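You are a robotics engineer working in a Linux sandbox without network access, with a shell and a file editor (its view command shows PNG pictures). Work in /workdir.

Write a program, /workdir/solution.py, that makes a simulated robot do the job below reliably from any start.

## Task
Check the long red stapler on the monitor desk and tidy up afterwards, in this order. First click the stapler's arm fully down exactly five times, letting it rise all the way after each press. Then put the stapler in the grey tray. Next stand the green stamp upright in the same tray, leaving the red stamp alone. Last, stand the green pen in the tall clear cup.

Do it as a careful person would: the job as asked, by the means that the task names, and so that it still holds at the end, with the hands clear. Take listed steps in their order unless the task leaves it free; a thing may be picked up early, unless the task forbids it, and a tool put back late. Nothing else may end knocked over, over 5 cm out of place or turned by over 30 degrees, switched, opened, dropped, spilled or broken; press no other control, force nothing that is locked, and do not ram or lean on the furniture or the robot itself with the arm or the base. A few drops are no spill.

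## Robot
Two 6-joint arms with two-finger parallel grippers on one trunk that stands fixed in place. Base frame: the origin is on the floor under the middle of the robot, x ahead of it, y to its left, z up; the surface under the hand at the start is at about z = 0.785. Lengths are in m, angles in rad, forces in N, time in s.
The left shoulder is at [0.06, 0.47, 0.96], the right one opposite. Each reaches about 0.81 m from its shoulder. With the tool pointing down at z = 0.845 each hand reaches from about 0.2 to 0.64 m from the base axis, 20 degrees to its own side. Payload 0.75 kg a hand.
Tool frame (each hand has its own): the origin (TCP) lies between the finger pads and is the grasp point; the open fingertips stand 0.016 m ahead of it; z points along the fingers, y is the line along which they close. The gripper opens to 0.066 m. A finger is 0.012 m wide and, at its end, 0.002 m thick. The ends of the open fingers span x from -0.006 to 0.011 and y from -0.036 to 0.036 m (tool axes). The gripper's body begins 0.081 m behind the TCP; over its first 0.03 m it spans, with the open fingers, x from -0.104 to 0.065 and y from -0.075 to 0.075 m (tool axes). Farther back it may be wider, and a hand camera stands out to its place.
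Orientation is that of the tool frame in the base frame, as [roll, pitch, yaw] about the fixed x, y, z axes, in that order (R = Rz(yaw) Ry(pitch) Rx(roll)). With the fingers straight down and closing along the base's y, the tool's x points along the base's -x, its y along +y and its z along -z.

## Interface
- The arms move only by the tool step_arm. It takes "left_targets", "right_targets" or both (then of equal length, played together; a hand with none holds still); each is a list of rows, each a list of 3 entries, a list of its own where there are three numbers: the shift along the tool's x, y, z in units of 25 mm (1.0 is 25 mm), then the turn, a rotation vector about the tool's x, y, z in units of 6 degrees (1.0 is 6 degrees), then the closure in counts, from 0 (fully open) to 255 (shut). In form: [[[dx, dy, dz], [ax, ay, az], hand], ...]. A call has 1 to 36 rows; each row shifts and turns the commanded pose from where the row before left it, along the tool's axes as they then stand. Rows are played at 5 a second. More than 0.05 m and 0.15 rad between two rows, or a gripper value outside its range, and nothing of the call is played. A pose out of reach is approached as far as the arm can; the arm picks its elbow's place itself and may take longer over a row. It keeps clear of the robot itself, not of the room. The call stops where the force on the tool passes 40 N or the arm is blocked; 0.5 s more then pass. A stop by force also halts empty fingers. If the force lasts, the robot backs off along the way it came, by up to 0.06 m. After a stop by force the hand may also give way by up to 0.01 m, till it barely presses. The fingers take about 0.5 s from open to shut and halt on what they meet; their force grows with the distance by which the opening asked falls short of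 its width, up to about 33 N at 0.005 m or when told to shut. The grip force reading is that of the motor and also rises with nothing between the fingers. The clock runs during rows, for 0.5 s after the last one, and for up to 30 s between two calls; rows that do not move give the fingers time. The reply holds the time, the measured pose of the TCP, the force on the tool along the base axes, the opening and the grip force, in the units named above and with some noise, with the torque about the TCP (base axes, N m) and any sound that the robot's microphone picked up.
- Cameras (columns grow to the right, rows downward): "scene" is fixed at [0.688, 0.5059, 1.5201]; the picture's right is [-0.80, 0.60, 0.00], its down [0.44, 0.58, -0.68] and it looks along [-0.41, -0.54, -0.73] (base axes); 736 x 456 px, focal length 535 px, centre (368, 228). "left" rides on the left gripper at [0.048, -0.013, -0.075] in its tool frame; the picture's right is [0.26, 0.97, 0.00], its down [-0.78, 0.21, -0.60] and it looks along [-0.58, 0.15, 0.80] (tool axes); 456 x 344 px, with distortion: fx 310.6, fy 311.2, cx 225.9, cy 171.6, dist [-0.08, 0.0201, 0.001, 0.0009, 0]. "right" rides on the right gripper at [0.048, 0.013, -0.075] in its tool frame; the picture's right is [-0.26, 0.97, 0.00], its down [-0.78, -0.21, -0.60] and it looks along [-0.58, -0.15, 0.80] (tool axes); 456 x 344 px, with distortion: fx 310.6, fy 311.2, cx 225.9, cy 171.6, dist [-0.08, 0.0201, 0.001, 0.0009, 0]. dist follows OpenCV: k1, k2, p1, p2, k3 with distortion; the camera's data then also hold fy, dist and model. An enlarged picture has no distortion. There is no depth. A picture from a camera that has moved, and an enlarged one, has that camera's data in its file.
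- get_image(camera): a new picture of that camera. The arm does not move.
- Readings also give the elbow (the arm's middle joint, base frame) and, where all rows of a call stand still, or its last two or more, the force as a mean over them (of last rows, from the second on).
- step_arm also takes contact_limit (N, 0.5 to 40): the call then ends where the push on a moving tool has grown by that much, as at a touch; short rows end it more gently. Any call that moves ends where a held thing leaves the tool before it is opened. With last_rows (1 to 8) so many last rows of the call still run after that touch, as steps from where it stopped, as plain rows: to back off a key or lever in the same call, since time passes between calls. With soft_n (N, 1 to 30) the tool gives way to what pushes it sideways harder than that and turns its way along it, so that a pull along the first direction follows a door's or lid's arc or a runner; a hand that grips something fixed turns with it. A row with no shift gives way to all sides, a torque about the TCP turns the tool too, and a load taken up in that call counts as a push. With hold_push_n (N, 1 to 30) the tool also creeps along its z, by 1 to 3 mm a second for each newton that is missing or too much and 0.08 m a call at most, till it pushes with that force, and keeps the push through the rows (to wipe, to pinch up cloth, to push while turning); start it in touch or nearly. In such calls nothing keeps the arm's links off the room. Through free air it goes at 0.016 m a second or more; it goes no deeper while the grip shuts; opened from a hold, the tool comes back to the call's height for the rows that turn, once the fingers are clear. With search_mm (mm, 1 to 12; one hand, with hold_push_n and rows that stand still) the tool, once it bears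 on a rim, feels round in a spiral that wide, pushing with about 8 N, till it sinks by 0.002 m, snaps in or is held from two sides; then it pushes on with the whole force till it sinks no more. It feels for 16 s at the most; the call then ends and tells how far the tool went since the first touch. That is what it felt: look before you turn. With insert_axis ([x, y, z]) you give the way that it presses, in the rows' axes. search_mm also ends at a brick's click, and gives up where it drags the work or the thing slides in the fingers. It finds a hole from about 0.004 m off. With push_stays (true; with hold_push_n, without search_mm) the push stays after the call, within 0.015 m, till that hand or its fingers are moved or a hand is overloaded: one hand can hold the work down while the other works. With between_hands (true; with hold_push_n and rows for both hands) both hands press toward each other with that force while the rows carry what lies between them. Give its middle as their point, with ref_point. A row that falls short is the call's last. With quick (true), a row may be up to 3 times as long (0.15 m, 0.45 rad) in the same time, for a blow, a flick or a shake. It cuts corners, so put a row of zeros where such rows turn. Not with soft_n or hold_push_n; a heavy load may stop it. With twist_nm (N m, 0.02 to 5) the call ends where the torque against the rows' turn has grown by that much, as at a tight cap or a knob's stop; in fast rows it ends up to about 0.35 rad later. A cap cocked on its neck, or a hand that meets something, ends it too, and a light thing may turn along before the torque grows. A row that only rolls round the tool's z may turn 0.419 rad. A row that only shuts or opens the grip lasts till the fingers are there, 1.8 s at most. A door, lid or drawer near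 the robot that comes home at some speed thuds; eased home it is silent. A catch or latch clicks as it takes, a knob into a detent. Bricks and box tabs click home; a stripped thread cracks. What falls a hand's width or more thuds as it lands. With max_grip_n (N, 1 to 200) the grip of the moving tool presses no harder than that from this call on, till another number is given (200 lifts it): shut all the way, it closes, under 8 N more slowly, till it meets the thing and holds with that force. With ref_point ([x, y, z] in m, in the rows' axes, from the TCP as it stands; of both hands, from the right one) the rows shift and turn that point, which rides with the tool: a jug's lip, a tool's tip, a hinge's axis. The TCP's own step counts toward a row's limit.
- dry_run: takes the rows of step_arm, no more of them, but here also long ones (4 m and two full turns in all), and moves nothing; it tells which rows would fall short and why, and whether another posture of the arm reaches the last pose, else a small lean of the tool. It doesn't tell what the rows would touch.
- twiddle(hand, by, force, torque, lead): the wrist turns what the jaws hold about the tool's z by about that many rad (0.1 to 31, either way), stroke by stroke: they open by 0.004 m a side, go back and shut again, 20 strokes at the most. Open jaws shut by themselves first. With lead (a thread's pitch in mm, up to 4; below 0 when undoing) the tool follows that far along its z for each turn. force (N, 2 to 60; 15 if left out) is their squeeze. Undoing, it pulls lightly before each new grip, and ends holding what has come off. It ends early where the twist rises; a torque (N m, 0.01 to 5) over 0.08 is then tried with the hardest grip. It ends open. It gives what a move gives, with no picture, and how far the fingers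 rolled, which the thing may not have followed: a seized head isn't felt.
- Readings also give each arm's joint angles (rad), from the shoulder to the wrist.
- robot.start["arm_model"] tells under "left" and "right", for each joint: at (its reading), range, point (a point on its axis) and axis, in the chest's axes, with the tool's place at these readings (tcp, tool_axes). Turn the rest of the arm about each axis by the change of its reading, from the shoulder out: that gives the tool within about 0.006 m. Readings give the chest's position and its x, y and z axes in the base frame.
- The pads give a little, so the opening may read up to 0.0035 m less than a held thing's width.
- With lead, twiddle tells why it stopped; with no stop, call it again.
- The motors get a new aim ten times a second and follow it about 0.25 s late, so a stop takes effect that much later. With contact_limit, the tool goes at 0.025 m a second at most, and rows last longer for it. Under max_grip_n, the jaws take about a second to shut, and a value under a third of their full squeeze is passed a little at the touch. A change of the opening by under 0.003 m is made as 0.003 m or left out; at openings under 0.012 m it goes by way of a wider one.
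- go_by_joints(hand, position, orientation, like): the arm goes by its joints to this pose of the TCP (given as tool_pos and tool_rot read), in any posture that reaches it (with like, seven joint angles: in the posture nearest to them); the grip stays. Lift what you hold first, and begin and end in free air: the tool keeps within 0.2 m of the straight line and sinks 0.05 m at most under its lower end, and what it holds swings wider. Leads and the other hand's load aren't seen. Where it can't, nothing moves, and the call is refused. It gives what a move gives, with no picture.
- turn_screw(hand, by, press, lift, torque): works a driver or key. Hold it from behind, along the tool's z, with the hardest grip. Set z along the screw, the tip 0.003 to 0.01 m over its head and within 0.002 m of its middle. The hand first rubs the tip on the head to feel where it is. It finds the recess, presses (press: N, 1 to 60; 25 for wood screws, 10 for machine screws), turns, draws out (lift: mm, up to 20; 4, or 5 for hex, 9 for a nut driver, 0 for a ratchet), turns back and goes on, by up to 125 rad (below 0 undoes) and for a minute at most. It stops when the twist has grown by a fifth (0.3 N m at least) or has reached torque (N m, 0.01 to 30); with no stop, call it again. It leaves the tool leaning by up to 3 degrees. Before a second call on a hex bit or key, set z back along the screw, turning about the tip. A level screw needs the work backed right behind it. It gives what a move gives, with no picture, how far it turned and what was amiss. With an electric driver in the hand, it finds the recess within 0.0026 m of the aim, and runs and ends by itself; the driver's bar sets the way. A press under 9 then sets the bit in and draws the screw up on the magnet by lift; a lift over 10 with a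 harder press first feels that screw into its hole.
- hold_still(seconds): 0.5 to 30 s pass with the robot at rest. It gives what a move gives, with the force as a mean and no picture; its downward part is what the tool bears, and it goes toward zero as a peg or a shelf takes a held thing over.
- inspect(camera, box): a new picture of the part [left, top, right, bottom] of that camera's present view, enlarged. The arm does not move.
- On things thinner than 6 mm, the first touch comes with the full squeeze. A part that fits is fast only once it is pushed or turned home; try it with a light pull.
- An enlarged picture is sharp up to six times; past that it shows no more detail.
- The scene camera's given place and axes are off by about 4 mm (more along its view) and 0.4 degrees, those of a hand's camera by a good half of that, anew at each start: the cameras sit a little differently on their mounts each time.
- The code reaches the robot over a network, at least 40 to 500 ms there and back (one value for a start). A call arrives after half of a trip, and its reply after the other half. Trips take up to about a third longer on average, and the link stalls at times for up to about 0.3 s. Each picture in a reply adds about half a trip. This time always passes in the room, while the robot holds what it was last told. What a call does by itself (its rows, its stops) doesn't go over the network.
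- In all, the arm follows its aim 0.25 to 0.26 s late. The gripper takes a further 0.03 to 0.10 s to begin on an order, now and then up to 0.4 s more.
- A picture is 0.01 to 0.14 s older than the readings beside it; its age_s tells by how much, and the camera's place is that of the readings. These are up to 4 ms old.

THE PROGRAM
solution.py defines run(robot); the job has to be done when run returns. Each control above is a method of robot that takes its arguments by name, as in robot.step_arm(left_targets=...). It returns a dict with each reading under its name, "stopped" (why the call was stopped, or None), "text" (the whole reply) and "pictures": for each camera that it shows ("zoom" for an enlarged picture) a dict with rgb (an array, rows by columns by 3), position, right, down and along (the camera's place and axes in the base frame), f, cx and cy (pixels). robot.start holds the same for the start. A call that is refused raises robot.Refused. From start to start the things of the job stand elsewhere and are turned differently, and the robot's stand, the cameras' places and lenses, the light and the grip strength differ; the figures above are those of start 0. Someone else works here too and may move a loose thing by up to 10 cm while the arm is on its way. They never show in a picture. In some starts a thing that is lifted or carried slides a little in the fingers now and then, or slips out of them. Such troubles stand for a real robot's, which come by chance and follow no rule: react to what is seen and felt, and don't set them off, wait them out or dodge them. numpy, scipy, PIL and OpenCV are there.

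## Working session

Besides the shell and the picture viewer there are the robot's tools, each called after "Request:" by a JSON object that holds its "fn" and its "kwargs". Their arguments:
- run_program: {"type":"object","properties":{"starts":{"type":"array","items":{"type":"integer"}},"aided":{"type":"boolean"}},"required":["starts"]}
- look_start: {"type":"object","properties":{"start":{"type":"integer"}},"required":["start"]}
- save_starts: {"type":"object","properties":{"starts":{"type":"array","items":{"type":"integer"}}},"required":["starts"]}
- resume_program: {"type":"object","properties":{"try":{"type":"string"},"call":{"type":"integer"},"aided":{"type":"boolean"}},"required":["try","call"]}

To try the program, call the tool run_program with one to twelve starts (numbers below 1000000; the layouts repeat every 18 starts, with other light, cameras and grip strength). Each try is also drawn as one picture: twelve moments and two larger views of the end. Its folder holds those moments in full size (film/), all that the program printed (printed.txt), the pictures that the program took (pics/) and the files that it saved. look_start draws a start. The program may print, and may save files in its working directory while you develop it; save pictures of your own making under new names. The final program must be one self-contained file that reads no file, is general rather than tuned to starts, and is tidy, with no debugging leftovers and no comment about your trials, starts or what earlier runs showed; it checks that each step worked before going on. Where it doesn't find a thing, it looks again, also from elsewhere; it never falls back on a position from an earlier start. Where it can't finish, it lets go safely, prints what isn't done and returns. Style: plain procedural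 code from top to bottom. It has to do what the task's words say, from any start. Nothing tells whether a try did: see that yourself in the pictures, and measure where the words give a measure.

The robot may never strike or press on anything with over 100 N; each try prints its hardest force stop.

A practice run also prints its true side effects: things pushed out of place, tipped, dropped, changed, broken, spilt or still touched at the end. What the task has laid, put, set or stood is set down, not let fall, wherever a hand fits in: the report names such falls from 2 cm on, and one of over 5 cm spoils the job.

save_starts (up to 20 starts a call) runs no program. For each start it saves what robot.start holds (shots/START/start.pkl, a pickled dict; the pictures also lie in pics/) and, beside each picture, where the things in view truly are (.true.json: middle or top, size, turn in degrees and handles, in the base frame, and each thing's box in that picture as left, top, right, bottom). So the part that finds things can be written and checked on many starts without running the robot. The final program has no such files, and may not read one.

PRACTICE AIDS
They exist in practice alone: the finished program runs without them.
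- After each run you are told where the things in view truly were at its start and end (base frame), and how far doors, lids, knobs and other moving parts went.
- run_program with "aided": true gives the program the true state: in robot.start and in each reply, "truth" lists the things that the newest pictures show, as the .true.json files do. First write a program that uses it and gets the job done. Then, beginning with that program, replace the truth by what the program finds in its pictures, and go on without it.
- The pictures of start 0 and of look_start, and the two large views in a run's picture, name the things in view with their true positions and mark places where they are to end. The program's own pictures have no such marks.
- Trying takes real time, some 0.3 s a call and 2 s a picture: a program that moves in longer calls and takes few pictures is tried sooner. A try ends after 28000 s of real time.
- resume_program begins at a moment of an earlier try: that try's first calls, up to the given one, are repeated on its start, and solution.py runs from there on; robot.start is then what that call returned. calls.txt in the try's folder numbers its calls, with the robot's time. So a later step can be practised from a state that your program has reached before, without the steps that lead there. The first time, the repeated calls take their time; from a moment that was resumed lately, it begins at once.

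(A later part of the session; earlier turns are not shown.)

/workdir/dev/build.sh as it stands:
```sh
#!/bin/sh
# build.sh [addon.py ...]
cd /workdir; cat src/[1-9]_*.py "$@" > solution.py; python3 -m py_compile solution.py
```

```bash
cd /workdir && cat src/4_job.py
```

```text
# ---------------------------------------------------------------- looking around

DESK_SPOTS = np.array([[0.42, 0.0, DESK], [0.42, 0.2, DESK], [0.4, -0.2, DESK], [0.3, 0.1, DESK], [0.52, 0.05, DESK]])


def watch(hand, point, advance=0.2, swing=0.0, roll=0.0):
    """Aim a hand's camera at a point. With the usual values, the hand stands back out of the way."""
    way = point - shoulder(hand)
    bearing = np.arctan2(way[1], way[0]) + swing
    advance = min(advance, length(way[:2]) - 0.12)
    poses = []
    for back, height in itertools.product((0, 0.04, 0.08, 0.16), (0, 0.05, -0.05)):
        eye = shoulder(hand) + [0, 0, 0.27 - 0.3 * advance + height]
        eye[:2] += (advance - back) * np.array([np.cos(bearing), np.sin(bearing)])
        sight = point - eye
        camera = pose_of(eye, y=np.arccos(sight[2] / length(sight)), z=np.arctan2(sight[1], sight[0]))
        poses.append([camera @ pose_of(z=roll) @ pose_of(y=24 * DEG) @ pose_of([-0.048, 0, 0.075])])
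    best = choose(hand, np.array(poses), 0.3 * np.arange(len(poses)), OPEN)
    if not best:
        raise RuntimeError(f"the {hand} hand has no place to look from")
    travel(hand, poses[best[0][1]][0])
    set_fingers(hand, OPEN)


def look(name, first=None, wanted=1):
    """Check a thing from one camera after another, till enough of them have seen it in its place.

    Gives None where no camera can tell. Furniture may hide the thing from the scene camera, so
    that one does not outvote the hands' cameras.
    """
    votes, told = 0, False
    for camera in sorted(PICTURE_SIZE, key=lambda camera: camera != first):
        view = close_view(camera, name, where[name]) if votes < wanted else None
        there = verdict(name, measure(view)[name]) if view else None
        votes += (there is True) - (there is False and camera in SIDE)
        told = told or there is not None
    return votes > 0 if told else None


def check_grip(name):
    """Look how a thing is held; gives how far it has slid in the fingers, at its farthest corner."""
    arm, corners = arms[holder(name)], np.concatenate(BLOCKS[name])
    before = placed(arm["grip"], corners)
    cameras = sorted(PICTURE_SIZE, key=lambda camera: camera != holder(name))
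    views = [close_view(camera, name, where[name]) for camera in cameras]
    measure_grip(name, [view for view in views if view])
    return length(placed(arm["grip"], corners) - before).max()


def find(name, needed=True):
    """Make sure where a thing is: check it, or else search for it from one place after another."""
    free, last = [hand for hand in SIDE if not arms[hand]["holds"]], where.get(name)
    if last is not None:
        if look(name):
            return
        for hand in free:
            watch(hand, middle(name))
        loosen(name, RESTING / 4)
        if look(name):
            return
    tour = [(spot, advance, swing) for advance, swing in ((0.2, 0), (0.4, 0.25)) for spot in DESK_SPOTS]
    for stand in [None] + tour:
        cameras = free
        if stand:
            cameras = [min(free, key=lambda hand: length(stand[0] - shoulder(hand)))]
            for hand in set(free) - set(cameras):
                watch(hand, DESK_SPOTS[0])
            watch(cameras[0], *stand)
        views = [take_view(camera) for camera in ["scene"] + cameras]
        for fallen, view in itertools.product((False, True)[:1 + (name in GOAL)], views):
            if search(view, name, fallen) and look(name, wanted=3):
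                return
    where.pop(name, None)
    if last is not None:
        believe(name, last, RESTING)
    if needed:
        raise RuntimeError(f"the {name} is nowhere to be seen")


def check_desk():
    """Find again whatever is no longer where it was."""
    for name, grade in measure(take_view("scene")).items():
        if verdict(name, grade) is False and not holder(name):
            find(name, needed=False)


def desk_edge(view):
    """The x at which the white desk begins in the scene camera's picture."""
    xs, ys = np.arange(0.1, 0.4, 0.005), np.arange(-0.3, 0.3, 0.01)
    pixels = np.array([project(view, view["given"], np.array([[x, y, DESK] for y in ys]))[0] for x in xs])
    light = np.median(sample(view["maps"]["light"], pixels), axis=1)
    return xs[np.argmax(light[4:] - light[:-4]) + 2]


def fence_off():
    """Keep the arms off the monitor behind the things and the machine to the right of them."""
    spots = np.array([pose[:3, 3] for pose in where.values()]) / MM
    behind, beside = spots[:, 0].max() + 55, spots[:, 1].min() - 140
    monitor = where["green stamp"][1, 3] / MM + 80
    now["furniture"] = [DESK_TOP, PLATFORM,
                        block((behind, 1200), (monitor, 1200), (890, 1500)),
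                        block((behind + 100, 1200), (-1200, 1200), (700, 1500)),
                        block((behind - 260, 1200), (-1200, beside), (700, 890)),
                        block((behind - 160, 1200), (-1200, beside), (890, 1500))]


def survey():
    """Find the things and calibrate both hands on them."""
    now["whole"] = {camera: take_view(camera) for camera in PICTURE_SIZE}
    now["scene eye"] = now["whole"]["scene"]["given"][:3, 3]
    now["desk edge"] = desk_edge(now["whole"]["scene"])
    names = ["stapler", "green stamp", "tray", "pen", "red stamp", "cup"]
    for name in names:
        search(now["whole"]["scene"], name)
    for hand in SIDE:
        measure_fingers(now["whole"][hand])
        watch(hand, DESK_SPOTS[0])
    for hand in SIDE:
        for advance, swing, roll in ((0.2, 0, 0), (0.36, 0.3, 0.5), (0.36, -0.3, -0.5), (0.2, 0, 0)):
            watch(hand, DESK_SPOTS[0] + [0, 0.05 * SIDE[hand], 0], advance, swing, roll)
            view = take_view(hand)
            measure(view)
            for name in names:
                if name not in where:
                    search(view, name)
    for name in names:
        if name not in where or not look(name, wanted=2):
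            where.pop(name, None)
            find(name, needed=name != "red stamp")
    fence_off()


# ---------------------------------------------------------------- clicking the stapler

CLICKS = 5
PRESS_POINT, PRESS_STROKE = np.array([0.041, 0, 0.0585]), np.array([0.004, 0, -0.0158])


def leaning(tilt, turn):
    """The tool pointing down, tilted toward the side that it is turned to."""
    return pose_of(y=(180 - tilt) * DEG, z=turn * DEG)


def on_tips(tool, point, spread):
    """The tool shifted so that its fingertips end at a point; `spread` weighs the lowest corner."""
    tips = placed(tool, np.concatenate(both_fingers(FINGER_END[:4], 0)))
    weights = np.exp((tips[:, 2].min() - tips[:, 2]) / spread)
    return shifted(tool, point - np.r_[weights @ tips[:, :2] / weights.sum(), tips[:, 2].min()])


def push_to_stop(hand, bottom):
    """Push down till the fingers sink no farther, which has to be at about this pose."""
    lags, heights = arms[hand]["lags"].copy(), []
    reach(hand, shifted(bottom, -5 * MM * UP), tolerance=1)
    arms[hand]["lags"] = lags
    for _ in range(4):
        heights.append(true_tool(hand)[2, 3] - bottom[2, 3])
        if len(heights) > 1 and heights[-2] - heights[-1] < 1.3 * MM and abs(heights[-1]) < 6 * MM:
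            return
        if heights[-1] < -6 * MM:
            break
        play(hand, [shifted(arms[hand]["aim"], -k * MM * UP) for k in (2, 4, 4)])
    raise RuntimeError("the stapler's arm was not felt on its stop")


def press(hand, touch):
    """Press the stapler's arm once and count the click, also where the force ends the push down there."""
    bottom = shifted(touch, where["stapler"][:3, :3] @ PRESS_STROKE)
    reach(hand, touch, tolerance=1)
    try:
        push_to_stop(hand, bottom)
    except RuntimeError:
        now["clicks"] += abs(true_tool(hand)[2, 3] - bottom[2, 3]) < 3 * MM
        raise
    now["clicks"] += 1
    loosen("stapler", RESTING / 6)


def click_stapler():
    find("stapler")
    if now["clicks"] == CLICKS:
        return
    check_desk()
    stances = list(itertools.product(range(0, 50, 5), range(0, 360, 15)))
    touches = np.array([on_tips(leaning(*stance), PRESS_POINT, 1 * MM) for stance in stances])
    sweeps = np.stack([shifted(where["stapler"] @ touches, up * UP) for up in (-0.025, 0, 0.05)], 1)
    costs = np.array([tilt / 30 for tilt, _ in stances])
    plans = [(cost, hand, index) for hand in SIDE for cost, index in choose(hand, sweeps, costs, 0, skip="stapler")]
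    if not plans:
        raise RuntimeError("no hand can press the stapler")
    _, hand, index = min(plans)
    watch(OTHER[hand], middle("stapler"))
    travel(hand, sweeps[index, 2])
    if not look("stapler", hand, wanted=2):
        raise RuntimeError("the stapler is not where it was")
    set_fingers(hand, 0)
    while True:
        reach(hand, shifted(where["stapler"] @ touches[index], 12 * MM * UP), tolerance=2 * MM)
        if not look("stapler", OTHER[hand]):
            raise RuntimeError("the stapler is not seen with its arm up")
        if now["clicks"] == CLICKS:
            break
        press(hand, where["stapler"] @ touches[index])
    reach(hand, shifted(where["stapler"] @ touches[index], 0.05 * UP), GENTLE, 0.01)
    watch(hand, middle("stapler"))


# ---------------------------------------------------------------- tidying up

GOAL = {"stapler": "tray", "green stamp": "tray", "pen": "cup"}
JAWS = {"stapler": 0.056, "green stamp": OPEN, "pen": 0.028}
PAUSES = {"stapler": (0.048, 0.01), "green stamp": (0.035, 0.01), "pen": (0.095, 0.07)}
BACK = 0.05


def grasps(name):
    """Tool poses in a thing's own axes that grip it, as taken and as held, and how much each is disliked.

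    The fingers go over the centre of weight where they can, so that a slide does not become a swing.
    Fingers that close askew turn the thing on the desk until it lies flat between them.
    """
    found, centred = [], pose_of([-PAD[0], 0, 0])
    if name == "stapler":
        for tilt, turn, skew, along in itertools.product(range(-30, 61, 10), (0, 180), (0, -10, 10, -20, 20),
                                                         (0, -0.025, 0.025)):
            tool = shifted(leaning(tilt, turn), [along - 0.003, 0, 0.044 + along / 10]) @ centred
            found.append((tool, skew, (tilt / 45) ** 2 + abs(skew) / 10 + 8 * bool(along)))
    if name == "green stamp":
        steepest, back = (70, 0) if upright(name) else (130, 7 * MM)
        for tilt, turn, skew in itertools.product(range(-steepest, steepest + 1, 10), range(0, 360, 90),
                                                  (0, -15, 15, -30, 30)):
            tool = shifted(leaning(tilt, turn), [0, 0, 0.052]) @ pose_of([0, 0, -back]) @ centred
            found.append((tool, skew, (tilt / 60) ** 2 + abs(skew) / 20 + (turn % 180 > 0) * (1 + abs(skew) / 5)))
    if name == "pen":
        # The rubber grip gives a better hold than the end with the clip.
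        for tilt, turn, along in itertools.product(range(-40, 51, 10), (0, 180), (-40, -32, 32, 40)):
            tool = on_tips(leaning(tilt, turn), np.array([along, 0, -4.2]) * MM, 4 * MM)
            found.append((tool, 0, (tilt / 50) ** 2 + 3 * (along < 0) + abs(along) / 80))
    held, _, costs = map(np.array, zip(*found))
    vertical = np.r_[0, 0, 0, where[name][2, :3]]
    return np.array([nudged(tool, skew * DEG * vertical) for tool, skew, _ in found]), held, costs


def relay_berths(name):
    """Stops on the desk for a thing that no single grasp takes all the way, and their costs.

    They are rated by how well the hand next to the goal can take the thing on from there. A fallen
    stamp may also be laid down again, where that hand can take it aslant.
    """
    places = itertools.product(now["desk edge"] + np.arange(0.1, 0.29, 0.03), np.arange(-0.12, 0.2, 0.03),
                               range(0, 360, 30))
    spots = np.array([pose_of([x, y, DESK], z=turn * DEG) for x, y, turn in places
                      if floor_under(name, [x, y, DESK]) == DESK])
    costs = 4 + (np.max([length(spots[:, :2, 3] - shoulder(hand)[:2]) for hand in SIDE], axis=0) - 0.5) / 0.08
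    hand = min(SIDE, key=lambda hand: length(shoulder(hand) - middle(GOAL[name])))
    usual, *fallen = resting_poses(name, name == "green stamp" and not upright(name))
    _, tools, dislikes = grasps(name)
    onward = strain(hand, joints_for(hand, (spots @ usual)[:, None] @ tools[dislikes < 0.5]))
    found = list(zip(spots @ usual, costs + np.minimum(onward.min(1, initial=9), 9)))
    for rest in fallen:
        aslant = spots @ shifted(leaning(45, 0), [-0.02, 0, 0.022])
        found += [(spots[index] @ rest, cost + 8)
                  for cost, index in choose(hand, aslant[:, None], costs, OPEN, count=40, skip=name)]
    return map(np.array, zip(*found))


def berths(name, relay):
    """Where a thing may be set down, in the axes of its goal, and how much each place is disliked."""
    goal, hull = where[GOAL[name]], np.concatenate([skin(corners, 0.02) for corners in BLOCKS[name]])
    if relay:
        poses, costs = relay_berths(name)
    elif name == "pen":
        poses = goal @ [pose_of([0, 0, CUP_FLOOR + 0.072], y=end * DEG, z=turn * DEG)
                        for end in (90, -90) for turn in range(0, 360, 15)]
        costs = np.zeros(len(poses))
    else:
        rows = (-42, -34, 34, 42) if name == "stapler" else range(-45, 46, 15)
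        places = itertools.product(range(-60, 61, 20), rows, range(0, 360, 10 if name == "stapler" else 30))
        poses = np.array([pose_of([x * MM, y * MM, TRAY_FLOOR], z=turn * DEG) for x, y, turn in places])
        poses = goal @ poses[(np.abs(placed(poses, hull)[..., :2]) < TRAY_INSIDE - 12 * MM).all((1, 2))]
        costs = 20 * np.maximum(now["desk edge"] + 0.15 - poses[:, 0, 3], 0)
    for other in set(where) - {name, None if relay else GOAL[name]}:
        points = within(other, placed(poses, hull))
        free = np.min([gap_to(corners, points).min(1) for corners in BLOCKS[other]], axis=0) > 0.022
        poses, costs = poses[free], costs[free]
    return np.linalg.inv(goal) @ poses, costs


def pauses(name, relay):
    """The heights over its berth at which a thing arrives, and at which it is last looked at."""
    return (0.035, 0.01) if relay else PAUSES[name]


def hides(tools, eye, point):
    """For each tool pose: whether the hand would stand between an eye and a point."""
    sight = placed(np.linalg.inv(tools), np.linspace(point, eye, 60))
    return np.min([gap_to(corners, sight).min(1) for corners in hand_blocks(0)], axis=0) < 0.012


def best_berth(hand, name, grip, relay, poses, costs):
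    """The cheapest of these berths for a thing held like this, as a list of one (cost, index) or none."""
    tools = where[GOAL[name]] @ poses @ np.linalg.inv(grip)
    hover, _ = pauses(name, relay)
    sweeps = np.stack([shifted(tools, hover * UP), tools, tools @ pose_of([0, 0, -BACK])], 1)
    costs = costs + strain(hand, joints_for(hand, sweeps[:, 2]))
    if name == "pen" and not relay:
        mouth, onlooker = middle("cup") + 0.05 * UP, shoulder(OTHER[hand]) * [1, 0.6, 1] + [0.35, 0, 0.15]
        costs += 3 * hides(sweeps[:, 0], onlooker, mouth) + hides(sweeps[:, 0], now["scene eye"], mouth)
    return choose(hand, sweeps[:, :2], costs, JAWS[name], load=name, grip=grip)


def plan_grasp(name, rounds):
    """The hand and grasp that serve best for both taking a thing and setting it down.

    The more rounds the thing has been carried, the less a further stop on the way is liked.
    """
    tools, held, costs = grasps(name)
    taken = where[name] @ tools
    sweeps = np.stack([taken @ pose_of([0, 0, -back]) for back in (BACK, BACK / 2, 0)], 1)
    # With the fingers one above the other, a grip would tip the thing or lean on the desk.
    costs = np.where(np.abs(taken[:, 2, 1]) < 0.45, costs, np.inf)
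    takes = [(cost, hand, index) for hand in SIDE for cost, index in choose(
        hand, sweeps, costs + strain(hand, joints_for(hand, shifted(taken, 0.03 * UP))) / 4, JAWS[name], count=14)]
    plans = []
    for relay in (False, True):
        poses, prices = berths(name, relay)
        prices = prices + 3 * rounds * relay
        for cost, hand, index in sorted(takes):
            if not plans or cost + prices.min(initial=99) < min(plans)[0]:
                best = best_berth(hand, name, np.linalg.inv(held[index]), relay, poses, prices)
                plans += [(cost + more, hand, index, relay) for more, _ in best]
    if not plans:
        raise RuntimeError(f"no hand can take the {name}")
    _, hand, index, relay = min(plans)
    return hand, tools[index], held[index], relay


def pick_up(name, hand, grasp, held, relay):
    watch(OTHER[hand], middle(name))
    set_fingers(hand, JAWS[name])
    travel(hand, where[name] @ grasp @ pose_of([0, 0, -BACK]))
    for back, wanted in ((0.022, 2), (0, 1)):
        if not look(name, hand, wanted):
            raise RuntimeError(f"the {name} is not where it was")
        reach(hand, where[name] @ grasp @ pose_of([0, 0, -back]))
    width = np.ptp(placed(np.linalg.inv(grasp), PARTS[name][0][1])[:, 1])
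    set_fingers(hand, 0, stages=3)
    if not 4 * MM < opening(hand) < width + 6 * MM:
        raise RuntimeError(f"the fingers missed the {name}")
    grip = np.linalg.inv(true_tool(hand)) @ where[name] @ grasp @ np.linalg.inv(held)
    arms[hand].update({"holds": name, "grip": grip, "held width": opening(hand), "relay": relay})
    reach(hand, shifted(true_tool(hand), 0.025 * UP), tolerance=0.01)


def set_down(name):
    hand, goal = holder(name), GOAL[name]
    arm, relay = arms[hand], arms[hand]["relay"]
    check_grip(name)
    if not relay:
        # A swing of the pen in the fingers shows best from close by and from the side.
        advance, swing = (0.4, -0.5 * SIDE[hand]) if name == "pen" else (0.2, 0)
        watch(OTHER[hand], middle(goal), advance, swing)
        if look(goal) is False:
            find(goal)
    poses, costs = berths(name, relay)
    # Where the fingers would touch first, the thing is let go a few millimetres higher.
    for drop in (0, 4 * MM, 12 * MM)[:3 if name == "pen" else 2]:
        best = best_berth(hand, name, arm["grip"], relay, shifted(poses, drop * UP), costs)
        if best:
            break
    else:
        arm["relay"] = not relay
        raise RuntimeError(f"the {name} can't be set down as it is held")

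    def over_berth(height):
        return shifted(where[goal] @ poses[best[0][1]] @ np.linalg.inv(arm["grip"]), (drop + height) * UP)

    hover, low = pauses(name, relay)
    if relay:
        watch(OTHER[hand], over_berth(0)[:3, 3])
    travel(hand, over_berth(hover))
    for heights in ((hover, low), (low, 0)):
        if not relay and look(goal) is False:
            raise RuntimeError(f"the {goal} is not where it was")
        if check_grip(name) > 12 * MM:
            raise RuntimeError(f"the {name} has slid in the fingers")
        for height in heights:
            reach(hand, over_berth(height))
    arm["holds"] = None
    set_fingers(hand, JAWS[name], stages=3)
    loosen(name, ASKEW / 2 if name == "pen" and not relay else RESTING / 4)
    loosen(goal, RESTING / 6)
    reach(hand, true_tool(hand) @ pose_of([0, 0, -BACK]), tolerance=0.01)
    watch(hand, middle(name))


def in_place(name):
    """Whether a thing, as last seen, rests in its tray or cup."""
    pose = where[name]
    if name == "pen":
        # Nothing but the cup can hold the pen this steeply.
        return abs(pose[2, 0]) > np.cos(30 * DEG) and length(within("cup", pose[:3, 3])[0, :2]) < 0.035
    corners = within("tray", placed(pose, np.concatenate(BLOCKS[name])))
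    on_its_side = name == "stapler" and abs(pose[2, 1]) > np.cos(15 * DEG)
    return (np.abs(corners[:, :2]) < TRAY_INSIDE + 6 * MM).all() and (pose[2, 2] > np.cos(6 * DEG) or on_its_side)


def tidy(name):
    for rounds in range(5):
        if not holder(name):
            find(GOAL[name])
            find(name)
            if in_place(name):
                return
            check_desk()
            pick_up(name, *plan_grasp(name, rounds))
        set_down(name)
    raise RuntimeError(f"the {name} does not stay in the {GOAL[name]}")


def back_off(hand):
    """Draw a hand a little away from whatever it was doing."""
    tool = true_tool(hand)
    if tool[2, 3] > DESK + 0.2:
        return
    if arms[hand]["holds"]:
        reach(hand, shifted(tool, 0.02 * UP), tolerance=0.01)
        return
    if opening(hand) > 3 * MM:
        set_fingers(hand, OPEN)
    succeeds(reach, hand, tool @ pose_of([0, 0, -BACK]), SLOW, 0.01)
    watch(hand, DESK_SPOTS[0])


def let_go(hand):
    """Set down what a hand holds, on a free place or else right below, and stand back."""
    arm = arms[hand]
    arm["relay"] = True
    if arm["holds"] and not attempt(set_down, arm["holds"]) and arm["holds"]:
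        corners = placed(where[arm["holds"]], np.concatenate(BLOCKS[arm["holds"]]))
        drop = corners[:, 2].min() - floor_under(arm["holds"], corners.mean(0))
        arm["holds"] = None
        reach(hand, shifted(true_tool(hand), -drop * UP), tolerance=3 * MM)
    back_off(hand)


def succeeds(step, *arguments):
    try:
        step(*arguments)
    except (RuntimeError, now["robot"].Refused) as trouble:
        print(f"Trouble: {trouble}.")
        return False
    return True


def attempt(step, *arguments):
    """Do a step, backing off and beginning it anew after trouble; False if it keeps failing."""
    for setbacks in range(10):
        now["whim"] = max(setbacks - 1, 0)
        if succeeds(step, *arguments):
            return True
        for hand in SIDE:
            succeeds(back_off, hand)
    return False


def run(robot):
    doubt = np.concatenate(list(DOUBT.values()))
    where.clear()
    now.update(robot=robot, reply=robot.start, mean=np.zeros(len(doubt)), cov=np.diag(doubt ** 2),
               clicks=0, furniture=[DESK_TOP, PLATFORM], dice=np.random.default_rng(0), whim=0)
    for hand in SIDE:
        arms[hand] = {"aim": read_tool(hand), "width": OPEN, "lags": FIRST_LAGS.copy(),
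                      "holds": None, "grip": None}
    steps = [("find the things", survey), ("click the stapler five times", click_stapler)]
    steps += [(f"put the {name} in the {goal}", tidy, name) for name, goal in GOAL.items()]
    steps += [(f"see that the {name} has stayed", tidy, name) for name in GOAL]
    while steps and attempt(*steps[0][1:]):
        steps.pop(0)
    if steps:
        for hand in SIDE:
            attempt(let_go, hand)
    print("Not done: " + "; ".join(step[0] for step in steps) + "." if steps else "All done.")
```

```bash
cd /workdir && dev/build.sh && wc -l solution.py && awk 'length > 120' solution.py | wc -l; grep -n -i 'truth\|open(\|pickle\|imwrite\|\.save\|start [0-9]\|trial\|debug\|TODO' solution.py; grep -n 'print(' solution.py; grep -n '^import\|^from' solution.py; cp solution.py dev/solution_023.py; rm -rf dev/src_023; cp -r src dev/src_023; python3 -m pyflakes solution.py 2>&1 | head
```

```text
1461 solution.py
0
1429:        print(f"Trouble: {trouble}.")
1461:    print("Not done: " + "; ".join(step[0] for step in steps) + "." if steps else "All done.")
8:import itertools
10:import cv2
11:import numpy as np
12:from scipy.spatial import ConvexHull
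13:from scipy.spatial.transform import Rotation
python3.13: No module named pyflakes
```

Request:
{"fn": "run_program", "kwargs": {"starts": [125,126,127,128,129,130,131,132,133,134,135,136]}}

```text
start 125: the program ran to its end; ended at 567 s after 372 calls; force stops 0; side effects: none; picture: runs/023_start125/film.png
truly, at the start (base frame, m): stapler arm middle [0.453, 0.013, 0.826], turned to -0.0 degrees (shut 0.0, open 9.0); stapler middle [0.454, 0.012, 0.801], turned 141.0 degrees; scrap tray top [0.416, -0.195, 0.788], turned 47.0 degrees; passed stamp middle [0.56, -0.02, 0.82], turned -90.0 degrees; pen middle [0.289, 0.035, 0.79], turned 80.0 degrees; tall sample cup middle [0.41, 0.122, 0.828], turned -59.0 degrees; scrap tray middle [0.416, -0.195, 0.796], turned 47.0 degrees; reject stamp middle [0.53, 0.25, 0.82], turned -90.0 degrees; computer power button middle [0.627, 0.185, 0.914], slid to -0.0 (shut 0.0, open 0.004); die plug knob middle [0.513, -0.544, 1.052], slid to 0.0 (shut 0.0, open 0.035)
truly, at the end (base frame, m): stapler arm middle [0.392, -0.173, 0.829], turned to -0.0 degrees (shut 0.0, open 9.0); stapler middle [0.393, -0.172, 0.804], turned -133.0 degrees; passed stamp middle [0.477, -0.197, 0.823], turned -133.0 degrees; pen middle [0.403, 0.113, 0.859], turned -130.0 degrees; tall sample cup middle [0.41, 0.122, 0.828], turned -59.0 degrees; scrap tray middle [0.416, -0.195, 0.796], turned 47.0 degrees; die plug knob middle [0.513, -0.544, 1.052], slid to 0.0 (shut 0.0, open 0.035); power adapter middle [0.665, -0.095, 0.801], turned -98.0 degrees; reject stamp middle [0.53, 0.25, 0.82], turned -90.0 degrees; adapter cord middle [0.717, -0.254, 0.789]; computer power button middle [0.627, 0.185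, 0.914], slid to -0.0 (shut 0.0, open 0.004); tied cable bundle middle [0.676, 0.066, 0.799], turned -78.0 degrees
truly, parts that move: stapler arm turns from 0 (shut) to 9 (open) degrees: -0 at the start, -0 to 9 on the way, -0 at the end; computer power button slides from 0 (shut) to 4 (open) mm: -0 at the start, -0 to -0 on the way, -0 at the end; die plug knob slides from 0 (shut) to 35 (open) mm: 0 at the start, 0 to 0 on the way, 0 at the end; melt flow tester start button slides from 0 (shut) to 4 (open) mm: -0 at the start, -0 to -0 on the way, -0 at the end; right desk outlet switch turns from 0 (shut) to 24 (open) degrees: 24 at the start, 24 to 24 on the way, 24 at the end
Trouble: the stapler has slid in the fingers.
All done.

start 126: the program ran to its end; ended at 557 s after 300 calls; force stops 0; side effects: none; picture: runs/023_start126/film.png
truly, at the start (base frame, m): stapler arm middle [0.43, 0.045, 0.826], turned to -0.0 degrees (shut 0.0, open 9.0); stapler middle [0.431, 0.045, 0.801], turned -166.0 degrees; scrap tray top [0.316, -0.136, 0.788], turned 102.0 degrees; passed stamp middle [0.56, 0.03, 0.82], turned -90.0 degrees; pen middle [0.431, 0.227, 0.79], turned -89.0 degrees; tall sample cup middle [0.383, 0.149, 0.828], turned -108.0 degrees; scrap tray middle [0.316, -0.136, 0.796], turned 102.0 degrees; computer power button middle [0.627, 0.235, 0.914], slid to -0.0 (shut 0.0, open 0.004); reject stamp middle [0.53, 0.3, 0.82], turned -90.0 degrees; tied cable bundle middle [0.676, 0.116, 0.799], turned -78.0 degrees
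truly, at the end (base frame, m): stapler arm middle [0.349, -0.13, 0.829], turned to -0.0 degrees (shut 0.0, open 9.0); stapler middle [0.349, -0.128, 0.804], turned -79.0 degrees; passed stamp middle [0.282, -0.182, 0.823], turned -79.0 degrees; pen middle [0.372, 0.149, 0.859], turned -1.0 degrees; tall sample cup middle [0.383, 0.149, 0.828], turned -108.0 degrees; scrap tray middle [0.316, -0.136, 0.796], turned 102.0 degrees; power adapter middle [0.665, -0.045, 0.801], turned -98.0 degrees; reject stamp middle [0.53, 0.3, 0.82], turned -90.0 degrees; adapter cord middle [0.717, -0.204, 0.789]; computer power button middle [0.627, 0.235, 0.914], slid to -0.0 (shut 0.0, open 0.004)
truly, parts that move: stapler arm turns from 0 (shut) to 9 (open) degrees: -0 at the start, -0 to 9 on the way, -0 at the end; computer power button slides from 0 (shut) to 4 (open) mm: -0 at the start, -0 to -0 on the way, -0 at the end; die plug knob slides from 0 (shut) to 35 (open) mm: 0 at the start, 0 to 0 on the way, 0 at the end; melt flow tester start button slides from 0 (shut) to 4 (open) mm: -0 at the start, -0 to -0 on the way, -0 at the end; melt flow tester heat button slides from 0 (shut) to 4 (open) mm: -0 at the start, -0 to -0 on the way, -0 at the end; right desk outlet switch turns from 0 (shut) to 24 (open) degrees: 24 at the start, 24 to 24 on the way, 24 at the end
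All done.

start 127: the program ran to its end; ended at 510 s after 353 calls; force stops 0; side effects: none; picture: runs/023_start127/film.png
truly, at the start (base frame, m): stapler arm middle [0.474, 0.143, 0.826], turned to -0.0 degrees (shut 0.0, open 9.0); stapler middle [0.474, 0.144, 0.801], turned -107.0 degrees; scrap tray top [0.359, -0.178, 0.788], turned -41.0 degrees; passed stamp middle [0.56, 0.03, 0.82], turned -90.0 degrees; pen middle [0.308, 0.183, 0.79], turned -130.0 degrees; tall sample cup middle [0.419, 0.267, 0.828], turned 56.0 degrees; scrap tray middle [0.359, -0.178, 0.796], turned -41.0 degrees; reject stamp middle [0.53, 0.3, 0.82], turned -90.0 degrees; computer power button middle [0.627, 0.235, 0.914], slid to -0.0 (shut 0.0, open 0.004)
truly, at the end (base frame, m): stapler arm middle [0.385, -0.155, 0.829], turned to -0.0 degrees (shut 0.0, open 9.0); stapler middle [0.383, -0.154, 0.804], turned -41.0 degrees; scrap tray top [0.359, -0.178, 0.788], turned -41.0 degrees; passed stamp middle [0.362, -0.238, 0.823], turned 139.0 degrees; pen middle [0.417, 0.277, 0.859], turned 99.0 degrees; tall sample cup middle [0.419, 0.267, 0.828], turned 56.0 degrees; scrap tray middle [0.359, -0.178, 0.796], turned -41.0 degrees; reject stamp middle [0.53, 0.3, 0.82], turned -90.0 degrees; power adapter middle [0.665, -0.045, 0.801], turned -98.0 degrees; computer power button middle [0.627, 0.235, 0.914], slid to -0.0 (shut 0.0, open 0.004); computer monitor middle [0.735, 0.535, 1.062], turned -90.0 degrees
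truly, parts that move: stapler arm turns from 0 (shut) to 9 (open) degrees: -0 at the start, -0 to 9 on the way, -0 at the end; computer power button slides from 0 (shut) to 4 (open) mm: -0 at the start, -0 to -0 on the way, -0 at the end; die plug knob slides from 0 (shut) to 35 (open) mm: 0 at the start, 0 to 0 on the way, 0 at the end; melt flow tester start button slides from 0 (shut) to 4 (open) mm: -0 at the start, -0 to -0 on the way, -0 at the end; melt flow tester heat button slides from 0 (shut) to 4 (open) mm: -0 at the start, -0 to -0 on the way, -0 at the end; right desk outlet switch turns from 0 (shut) to 24 (open) degrees: 24 at the start, 24 to 24 on the way, 24 at the end
All done.

start 128: the program ran to its end; ended at 366 s after 263 calls; force stops 0; side effects: none; picture: runs/023_start128/film.png
truly, at the start (base frame, m): stapler arm middle [0.404, -0.024, 0.826], turned to -0.0 degrees (shut 0.0, open 9.0); stapler middle [0.405, -0.024, 0.801], turned -176.0 degrees; scrap tray top [0.449, -0.26, 0.788], turned 112.0 degrees; passed stamp middle [0.56, -0.02, 0.82], turned -90.0 degrees; pen middle [0.388, 0.238, 0.79], turned 89.0 degrees; tall sample cup middle [0.433, 0.061, 0.828], turned -90.0 degrees; reject stamp middle [0.53, 0.25, 0.82], turned -90.0 degrees; computer power button middle [0.627, 0.185, 0.914], slid to -0.0 (shut 0.0, open 0.004); scrap tray middle [0.449, -0.26, 0.796], turned 112.0 degrees; tied cable bundle middle [0.676, 0.066, 0.799], turned -78.0 degrees
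truly, at the end (base frame, m): stapler arm middle [0.417, -0.274, 0.829], turned to -0.0 degrees (shut 0.0, open 9.0); stapler middle [0.418, -0.275, 0.804], turned 112.0 degrees; scrap tray top [0.449, -0.26, 0.788], turned 112.0 degrees; passed stamp middle [0.492, -0.245, 0.823], turned 112.0 degrees; pen middle [0.423, 0.062, 0.859], turned 164.0 degrees; tall sample cup middle [0.433, 0.061, 0.828], turned -90.0 degrees; scrap tray middle [0.449, -0.26, 0.796], turned 112.0 degrees; power adapter middle [0.665, -0.095, 0.801], turned -98.0 degrees; adapter cord middle [0.717, -0.254, 0.789]; reject stamp middle [0.53, 0.25, 0.82], turned -90.0 degrees; computer power button middle [0.627, 0.185, 0.914], slid to -0.0 (shut 0.0, open 0.004)
truly, parts that move: stapler arm turns from 0 (shut) to 9 (open) degrees: -0 at the start, -0 to 9 on the way, -0 at the end; computer power button slides from 0 (shut) to 4 (open) mm: -0 at the start, -0 to -0 on the way, -0 at the end; die plug knob slides from 0 (shut) to 35 (open) mm: 0 at the start, 0 to 0 on the way, 0 at the end; melt flow tester start button slides from 0 (shut) to 4 (open) mm: -0 at the start, -0 to -0 on the way, -0 at the end; right desk outlet switch turns from 0 (shut) to 24 (open) degrees: 24 at the start, 24 to 24 on the way, 24 at the end; melt flow tester heat button slides from 0 (shut) to 4 (open) mm: -0 at the start, -0 to -0 on the way, -0 at the end
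All done.

start 129: the program ran to its end; ended at 391 s after 252 calls; force stops 0; side effects: none; picture: runs/023_start129/film.png
truly, at the start (base frame, m): stapler arm middle [0.275, -0.014, 0.826], turned to -0.0 degrees (shut 0.0, open 9.0); stapler middle [0.274, -0.014, 0.801], turned 16.0 degrees; scrap tray top [0.409, -0.203, 0.788], turned 164.0 degrees; passed stamp middle [0.51, -0.02, 0.82], turned -90.0 degrees; pen middle [0.278, 0.172, 0.79], turned -6.0 degrees; tall sample cup middle [0.395, 0.068, 0.828], turned 114.0 degrees; scrap tray middle [0.409, -0.203, 0.796], turned 164.0 degrees; computer power button middle [0.577, 0.185, 0.914], slid to -0.0 (shut 0.0, open 0.004); reject stamp middle [0.48, 0.25, 0.82], turned -90.0 degrees
truly, at the end (base frame, m): stapler arm middle [0.42, -0.172, 0.829], turned to -0.0 degrees (shut 0.0, open 9.0); stapler middle [0.418, -0.172, 0.804], turned -16.0 degrees; passed stamp middle [0.378, -0.241, 0.823], turned 164.0 degrees; pen middle [0.39, 0.058, 0.859], turned -125.0 degrees; tall sample cup middle [0.395, 0.068, 0.828], turned 114.0 degrees; scrap tray middle [0.409, -0.203, 0.796], turned 164.0 degrees; die plug knob middle [0.463, -0.544, 1.052], slid to 0.0 (shut 0.0, open 0.035); power adapter middle [0.615, -0.095, 0.801], turned -98.0 degrees; reject stamp middle [0.48, 0.25, 0.82], turned -90.0 degrees; adapter cord middle [0.667, -0.254, 0.789]; computer power button middle [0.577, 0.185, 0.914], slid to -0.0 (shut 0.0, open 0.004)
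truly, parts that move: stapler arm turns from 0 (shut) to 9 (open) degrees: -0 at the start, -0 to 9 on the way, -0 at the end; computer power button slides from 0 (shut) to 4 (open) mm: -0 at the start, -0 to -0 on the way, -0 at the end; die plug knob slides from 0 (shut) to 35 (open) mm: 0 at the start, 0 to 0 on the way, 0 at the end; right desk outlet switch turns from 0 (shut) to 24 (open) degrees: 24 at the start, 24 to 24 on the way, 24 at the end
All done.

start 130: the program ran to its end; ended at 379 s after 252 calls; force stops 0; side effects: none; picture: runs/023_start130/film.png
truly, at the start (base frame, m): stapler arm middle [0.4, 0.002, 0.826], turned to -0.0 degrees (shut 0.0, open 9.0); stapler middle [0.4, 0.003, 0.801], turned -100.0 degrees; scrap tray top [0.369, -0.236, 0.788], turned 64.0 degrees; passed stamp middle [0.56, -0.02, 0.82], turned -90.0 degrees; pen middle [0.376, 0.213, 0.79], turned 136.0 degrees; tall sample cup middle [0.474, 0.042, 0.828], turned 76.0 degrees; scrap tray middle [0.369, -0.236, 0.796], turned 64.0 degrees; reject stamp middle [0.53, 0.25, 0.82], turned -90.0 degrees; computer power button middle [0.627, 0.185, 0.914], slid to -0.0 (shut 0.0, open 0.004); die plug knob middle [0.513, -0.544, 1.052], slid to 0.0 (shut 0.0, open 0.035)
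truly, at the end (base frame, m): stapler arm middle [0.402, -0.25, 0.829], turned to -0.0 degrees (shut 0.0, open 9.0); stapler middle [0.401, -0.252, 0.804], turned 65.0 degrees; scrap tray top [0.369, -0.236, 0.788], turned 64.0 degrees; passed stamp middle [0.33, -0.216, 0.823], turned 64.0 degrees; pen middle [0.464, 0.04, 0.859], turned -175.0 degrees; tall sample cup middle [0.474, 0.042, 0.828], turned 76.0 degrees; scrap tray middle [0.369, -0.236, 0.796], turned 64.0 degrees; die plug knob middle [0.513, -0.544, 1.052], slid to 0.0 (shut 0.0, open 0.035); power adapter middle [0.665, -0.095, 0.801], turned -98.0 degrees; adapter cord middle [0.717, -0.254, 0.789]; reject stamp middle [0.53, 0.25, 0.82], turned -90.0 degrees; computer power button middle [0.627, 0.185, 0.914], slid to -0.0 (shut 0.0, open 0.004)
truly, parts that move: stapler arm turns from 0 (shut) to 9 (open) degrees: -0 at the start, -0 to 9 on the way, -0 at the end; computer power button slides from 0 (shut) to 4 (open) mm: -0 at the start, -0 to -0 on the way, -0 at the end; die plug knob slides from 0 (shut) to 35 (open) mm: 0 at the start, 0 to 0 on the way, 0 at the end; melt flow tester start button slides from 0 (shut) to 4 (open) mm: -0 at the start, -0 to -0 on the way, -0 at the end; melt flow tester heat button slides from 0 (shut) to 4 (open) mm: -0 at the start, -0 to -0 on the way, -0 at the end; melt flow bench drawer slides from 0 (shut) to 410 (open) mm: 0 at the start, 0 to 0 on the way, 0 at the end; right desk outlet switch turns from 0 (shut) to 24 (open) degrees: 24 at the start, 24 to 24 on the way, 24 at the end
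All done.

start 131: the program ran to its end; ended at 382 s after 254 calls; force stops 0; side effects: none; picture: runs/023_start131/film.png
truly, at the start (base frame, m): stapler arm middle [0.322, 0.008, 0.826], turned to -0.0 degrees (shut 0.0, open 9.0); stapler middle [0.321, 0.009, 0.801], turned -21.0 degrees; scrap tray top [0.32, -0.19, 0.788], turned 58.0 degrees; passed stamp middle [0.51, -0.02, 0.82], turned -90.0 degrees; pen middle [0.277, 0.222, 0.79], turned 3.0 degrees; tall sample cup middle [0.367, 0.106, 0.828], turned 85.0 degrees; scrap tray middle [0.32, -0.19, 0.796], turned 58.0 degrees; computer power button middle [0.577, 0.185, 0.914], slid to -0.0 (shut 0.0, open 0.004); reject stamp middle [0.48, 0.25, 0.82], turned -90.0 degrees; power adapter middle [0.615, -0.095, 0.801], turned -98.0 degrees; tied cable bundle middle [0.626, 0.066, 0.799], turned -78.0 degrees
truly, at the end (base frame, m): stapler arm middle [0.349, -0.209, 0.829], turned to -0.0 degrees (shut 0.0, open 9.0); stapler middle [0.35, -0.207, 0.804], turned -122.0 degrees; passed stamp middle [0.261, -0.2, 0.823], turned 58.0 degrees; pen middle [0.358, 0.107, 0.86], turned 161.0 degrees; tall sample cup middle [0.367, 0.106, 0.828], turned 85.0 degrees; scrap tray middle [0.32, -0.19, 0.796], turned 58.0 degrees; power adapter middle [0.615, -0.095, 0.801], turned -98.0 degrees; reject stamp middle [0.48, 0.25, 0.82], turned -90.0 degrees; adapter cord middle [0.667, -0.254, 0.789]; computer power button middle [0.577, 0.185, 0.914], slid to -0.0 (shut 0.0, open 0.004); tied cable bundle middle [0.626, 0.066, 0.799], turned -78.0 degrees
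truly, parts that move: stapler arm turns from 0 (shut) to 9 (open) degrees: -0 at the start, -0 to 9 on the way, -0 at the end; computer power button slides from 0 (shut) to 4 (open) mm: -0 at the start, -0 to -0 on the way, -0 at the end; melt flow tester start button slides from 0 (shut) to 4 (open) mm: -0 at the start, -0 to -0 on the way, -0 at the end; melt flow tester heat button slides from 0 (shut) to 4 (open) mm: -0 at the start, -0 to -0 on the way, -0 at the end; right desk outlet switch turns from 0 (shut) to 24 (open) degrees: 24 at the start, 24 to 24 on the way, 24 at the end
All done.

start 132: the program ran to its end; ended at 348 s after 246 calls; force stops 0; side effects: none; picture: runs/023_start132/film.png
truly, at the start (base frame, m): stapler arm middle [0.457, -0.044, 0.826], turned to -0.0 degrees (shut 0.0, open 9.0); stapler middle [0.456, -0.044, 0.801], turned -8.0 degrees; scrap tray top [0.353, -0.228, 0.788], turned -164.0 degrees; passed stamp middle [0.56, -0.02, 0.82], turned -90.0 degrees; pen middle [0.311, 0.209, 0.79], turned -138.0 degrees; tall sample cup middle [0.414, 0.172, 0.828], turned -29.0 degrees; scrap tray middle [0.353, -0.228, 0.796], turned -164.0 degrees; reject stamp middle [0.53, 0.25, 0.82], turned -90.0 degrees; computer power button middle [0.627, 0.185, 0.914], slid to -0.0 (shut 0.0, open 0.004); power adapter middle [0.665, -0.095, 0.801], turned -98.0 degrees
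truly, at the end (base frame, m): stapler arm middle [0.362, -0.262, 0.829], turned to -0.0 degrees (shut 0.0, open 9.0); stapler middle [0.363, -0.261, 0.804], turned -163.0 degrees; passed stamp middle [0.382, -0.189, 0.823], turned -163.0 degrees; pen middle [0.415, 0.182, 0.859], turned 84.0 degrees; tall sample cup middle [0.414, 0.172, 0.828], turned -29.0 degrees; scrap tray middle [0.353, -0.228, 0.796], turned -164.0 degrees; power adapter middle [0.665, -0.095, 0.801], turned -98.0 degrees; reject stamp middle [0.53, 0.25, 0.82], turned -90.0 degrees; computer power button middle [0.627, 0.185, 0.914], slid to -0.0 (shut 0.0, open 0.004); adapter cord middle [0.717, -0.254, 0.789]
truly, parts that move: stapler arm turns from 0 (shut) to 9 (open) degrees: -0 at the start, -0 to 9 on the way, -0 at the end; computer power button slides from 0 (shut) to 4 (open) mm: -0 at the start, -0 to -0 on the way, -0 at the end; die plug knob slides from 0 (shut) to 35 (open) mm: 0 at the start, 0 to 0 on the way, 0 at the end; melt flow tester start button slides from 0 (shut) to 4 (open) mm: -0 at the start, -0 to -0 on the way, -0 at the end; melt flow tester heat button slides from 0 (shut) to 4 (open) mm: -0 at the start, -0 to -0 on the way, -0 at the end; melt flow tester purge button slides from 0 (shut) to 4 (open) mm: -0 at the start, -0 to -0 on the way, -0 at the end; melt flow bench drawer slides from 0 (shut) to 410 (open) mm: 0 at the start, 0 to 0 on the way, 0 at the end; melt flow tester cut button slides from 0 (shut) to 4 (open) mm: -0 at the start, -0 to -0 on the way, -0 at the end
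All done.

start 133: the program ran to its end; ended at 598 s after 408 calls; force stops 1, the hardest at 40 N; side effects: none; picture: runs/023_start133/film.png
truly, at the start (base frame, m): stapler arm middle [0.379, 0.089, 0.826], turned to -0.0 degrees (shut 0.0, open 9.0); stapler middle [0.379, 0.088, 0.801], turned 89.0 degrees; scrap tray top [0.399, -0.188, 0.788], turned 27.0 degrees; passed stamp middle [0.56, 0.03, 0.82], turned -90.0 degrees; pen middle [0.36, 0.227, 0.79], turned -18.0 degrees; tall sample cup middle [0.447, 0.152, 0.828], turned 103.0 degrees; scrap tray middle [0.399, -0.188, 0.796], turned 27.0 degrees; computer power button middle [0.627, 0.235, 0.914], slid to -0.0 (shut 0.0, open 0.004); reject stamp middle [0.53, 0.3, 0.82], turned -90.0 degrees; power adapter middle [0.665, -0.045, 0.801], turned -98.0 degrees
truly, at the end (base frame, m): stapler arm middle [0.386, -0.158, 0.829], turned to -0.0 degrees (shut 0.0, open 9.0); stapler middle [0.385, -0.158, 0.804], turned 27.0 degrees; scrap tray top [0.399, -0.188, 0.788], turned 27.0 degrees; passed stamp middle [0.456, -0.211, 0.823], turned 26.0 degrees; pen middle [0.45, 0.161, 0.859], turned -114.0 degrees; tall sample cup middle [0.447, 0.152, 0.828], turned 103.0 degrees; scrap tray middle [0.399, -0.188, 0.796], turned 27.0 degrees; reject stamp middle [0.53, 0.3, 0.82], turned -90.0 degrees; computer power button middle [0.627, 0.235, 0.914], slid to -0.0 (shut 0.0, open 0.004); power adapter middle [0.665, -0.045, 0.801], turned -98.0 degrees; adapter cord middle [0.717, -0.204, 0.789]
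truly, parts that move: stapler arm turns from 0 (shut) to 9 (open) degrees: -0 at the start, -0 to 9 on the way, -0 at the end; computer power button slides from 0 (shut) to 4 (open) mm: -0 at the start, -0 to -0 on the way, -0 at the end; die plug knob slides from 0 (shut) to 35 (open) mm: 0 at the start, 0 to 0 on the way, 0 at the end; melt flow tester start button slides from 0 (shut) to 4 (open) mm: -0 at the start, -0 to -0 on the way, -0 at the end; right desk outlet switch turns from 0 (shut) to 24 (open) degrees: 24 at the start, 24 to 24 on the way, 24 at the end
Trouble: the left arm was stopped: stopped in row 2 (left hand): the force on the tool passed its limit at 40 N (the readings are from after the stop); the commanded pose is now the measured one.
Trouble: the green stamp has slid in the fingers.
Trouble: the pen slipped out of the fingers.
All done.

start 134: the program ran to its end; ended at 643 s after 383 calls; force stops 0; side effects: none; picture: runs/023_start134/film.png
truly, at the start (base frame, m): stapler arm middle [0.382, -0.002, 0.826], turned to -0.0 degrees (shut 0.0, open 9.0); stapler middle [0.381, -0.001, 0.801], turned -42.0 degrees; scrap tray top [0.377, -0.225, 0.788], turned 101.0 degrees; passed stamp middle [0.56, -0.02, 0.82], turned -90.0 degrees; pen middle [0.274, 0.152, 0.79], turned 54.0 degrees; tall sample cup middle [0.434, 0.198, 0.828], turned 90.0 degrees; scrap tray middle [0.377, -0.225, 0.796], turned 101.0 degrees; reject stamp middle [0.53, 0.25, 0.82], turned -90.0 degrees; computer power button middle [0.627, 0.185, 0.914], slid to -0.0 (shut 0.0, open 0.004); power adapter middle [0.665, -0.095, 0.801], turned -98.0 degrees
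truly, at the end (base frame, m): stapler arm middle [0.411, -0.221, 0.829], turned to -0.0 degrees (shut 0.0, open 9.0); stapler middle [0.411, -0.219, 0.804], turned -79.0 degrees; scrap tray top [0.377, -0.225, 0.788], turned 101.0 degrees; passed stamp middle [0.342, -0.273, 0.823], turned 101.0 degrees; pen middle [0.429, 0.188, 0.859], turned -119.0 degrees; tall sample cup middle [0.434, 0.198, 0.828], turned 90.0 degrees; scrap tray middle [0.377, -0.225, 0.796], turned 101.0 degrees; power adapter middle [0.665, -0.095, 0.801], turned -98.0 degrees; reject stamp middle [0.53, 0.25, 0.82], turned -90.0 degrees; adapter cord middle [0.717, -0.254, 0.789]; computer power button middle [0.627, 0.185, 0.914], slid to -0.0 (shut 0.0, open 0.004); computer monitor middle [0.735, 0.485, 1.062], turned -90.0 degrees
truly, parts that move: stapler arm turns from 0 (shut) to 9 (open) degrees: -0 at the start, -0 to 9 on the way, -0 at the end; computer power button slides from 0 (shut) to 4 (open) mm: -0 at the start, -0 to -0 on the way, -0 at the end; die plug knob slides from 0 (shut) to 35 (open) mm: 0 at the start, 0 to 0 on the way, 0 at the end; melt flow tester start button slides from 0 (shut) to 4 (open) mm: -0 at the start, -0 to -0 on the way, -0 at the end; melt flow tester heat button slides from 0 (shut) to 4 (open) mm: -0 at the start, -0 to -0 on the way, -0 at the end
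Trouble: the stapler is not seen with its arm up.
All done.

start 135: the program ran to its end; ended at 460 s after 285 calls; force stops 0; side effects: none; picture: runs/023_start135/film.png
truly, at the start (base frame, m): stapler arm middle [0.363, -0.035, 0.826], turned to -0.0 degrees (shut 0.0, open 9.0); stapler middle [0.362, -0.035, 0.801], turned -4.0 degrees; scrap tray top [0.323, -0.257, 0.788], turned -78.0 degrees; passed stamp middle [0.56, -0.02, 0.82], turned -90.0 degrees; pen middle [0.368, 0.232, 0.79], turned -161.0 degrees; tall sample cup middle [0.412, 0.073, 0.828], turned 161.0 degrees; scrap tray middle [0.323, -0.257, 0.796], turned -78.0 degrees; computer power button middle [0.627, 0.185, 0.914], slid to -0.0 (shut 0.0, open 0.004); reject stamp middle [0.53, 0.25, 0.82], turned -90.0 degrees; power adapter middle [0.665, -0.095, 0.801], turned -98.0 degrees; die plug knob middle [0.513, -0.544, 1.052], slid to 0.0 (shut 0.0, open 0.035)
truly, at the end (base frame, m): stapler arm middle [0.354, -0.257, 0.829], turned to -0.0 degrees (shut 0.0, open 9.0); stapler middle [0.355, -0.258, 0.804], turned 102.0 degrees; passed stamp middle [0.273, -0.255, 0.823], turned 101.0 degrees; pen middle [0.402, 0.075, 0.86], turned 147.0 degrees; tall sample cup middle [0.412, 0.073, 0.828], turned 161.0 degrees; scrap tray middle [0.319, -0.265, 0.796], turned -79.0 degrees; die plug knob middle [0.513, -0.544, 1.052], slid to 0.0 (shut 0.0, open 0.035); power adapter middle [0.665, -0.095, 0.801], turned -98.0 degrees; adapter cord middle [0.717, -0.254, 0.789]; reject stamp middle [0.53, 0.25, 0.82], turned -90.0 degrees; computer power button middle [0.627, 0.185, 0.914], slid to -0.0 (shut 0.0, open 0.004)
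truly, parts that move: stapler arm turns from 0 (shut) to 9 (open) degrees: -0 at the start, -0 to 9 on the way, -0 at the end; computer power button slides from 0 (shut) to 4 (open) mm: -0 at the start, -0 to -0 on the way, -0 at the end; die plug knob slides from 0 (shut) to 35 (open) mm: 0 at the start, 0 to 0 on the way, 0 at the end; melt flow tester start button slides from 0 (shut) to 4 (open) mm: -0 at the start, -0 to -0 on the way, -0 at the end; melt flow tester heat button slides from 0 (shut) to 4 (open) mm: -0 at the start, -0 to -0 on the way, -0 at the end; melt flow tester purge button slides from 0 (shut) to 4 (open) mm: -0 at the start, -0 to -0 on the way, -0 at the end; melt flow bench drawer slides from 0 (shut) to 410 (open) mm: 0 at the start, 0 to 0 on the way, 0 at the end; melt flow tester cut button slides from 0 (shut) to 4 (open) mm: -0 at the start, -0 to -0 on the way, -0 at the end
Trouble: the stapler is not seen with its arm up.
Trouble: the tray is not where it was.
All done.

start 136: the program ran to its end; ended at 404 s after 294 calls; force stops 0; side effects: none; picture: runs/023_start136/film.png
truly, at the start (base frame, m): stapler arm middle [0.328, -0.043, 0.826], turned to -0.0 degrees (shut 0.0, open 9.0); stapler middle [0.329, -0.043, 0.801], turned -178.0 degrees; scrap tray top [0.313, -0.178, 0.788], turned 178.0 degrees; passed stamp middle [0.56, -0.02, 0.82], turned -90.0 degrees; pen middle [0.401, 0.06, 0.79], turned -158.0 degrees; tall sample cup middle [0.46, 0.253, 0.828], turned -152.0 degrees; scrap tray middle [0.313, -0.178, 0.796], turned 178.0 degrees; reject stamp middle [0.53, 0.25, 0.82], turned -90.0 degrees; computer power button middle [0.627, 0.185, 0.914], slid to -0.0 (shut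 0.0, open 0.004); power adapter middle [0.665, -0.095, 0.801], turned -98.0 degrees; tied cable bundle middle [0.676, 0.066, 0.799], turned -78.0 degrees
truly, at the end (base frame, m): stapler arm middle [0.313, -0.145, 0.829], turned to -0.0 degrees (shut 0.0, open 9.0); stapler middle [0.315, -0.146, 0.804], turned 179.0 degrees; scrap tray top [0.313, -0.178, 0.788], turned 178.0 degrees; passed stamp middle [0.352, -0.224, 0.823], turned -1.0 degrees; pen middle [0.457, 0.263, 0.859], turned 105.0 degrees; tall sample cup middle [0.46, 0.253, 0.828], turned -152.0 degrees; scrap tray middle [0.313, -0.178, 0.796], turned 178.0 degrees; power adapter middle [0.665, -0.095, 0.801], turned -98.0 degrees; reject stamp middle [0.53, 0.25, 0.82], turned -90.0 degrees; computer monitor middle [0.735, 0.485, 1.062], turned -90.0 degrees; computer power button middle [0.627, 0.185, 0.914], slid to -0.0 (shut 0.0, open 0.004)
truly, parts that move: stapler arm turns from 0 (shut) to 9 (open) degrees: -0 at the start, -0 to 9 on the way, -0 at the end; computer power button slides from 0 (shut) to 4 (open) mm: -0 at the start, -0 to -0 on the way, -0 at the end; die plug knob slides from 0 (shut) to 35 (open) mm: 0 at the start, 0 to 0 on the way, 0 at the end; melt flow tester start button slides from 0 (shut) to 4 (open) mm: -0 at the start, -0 to -0 on the way, -0 at the end; right desk outlet switch turns from 0 (shut) to 24 (open) degrees: 24 at the start, 24 to 24 on the way, 24 at the end
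All done.
```

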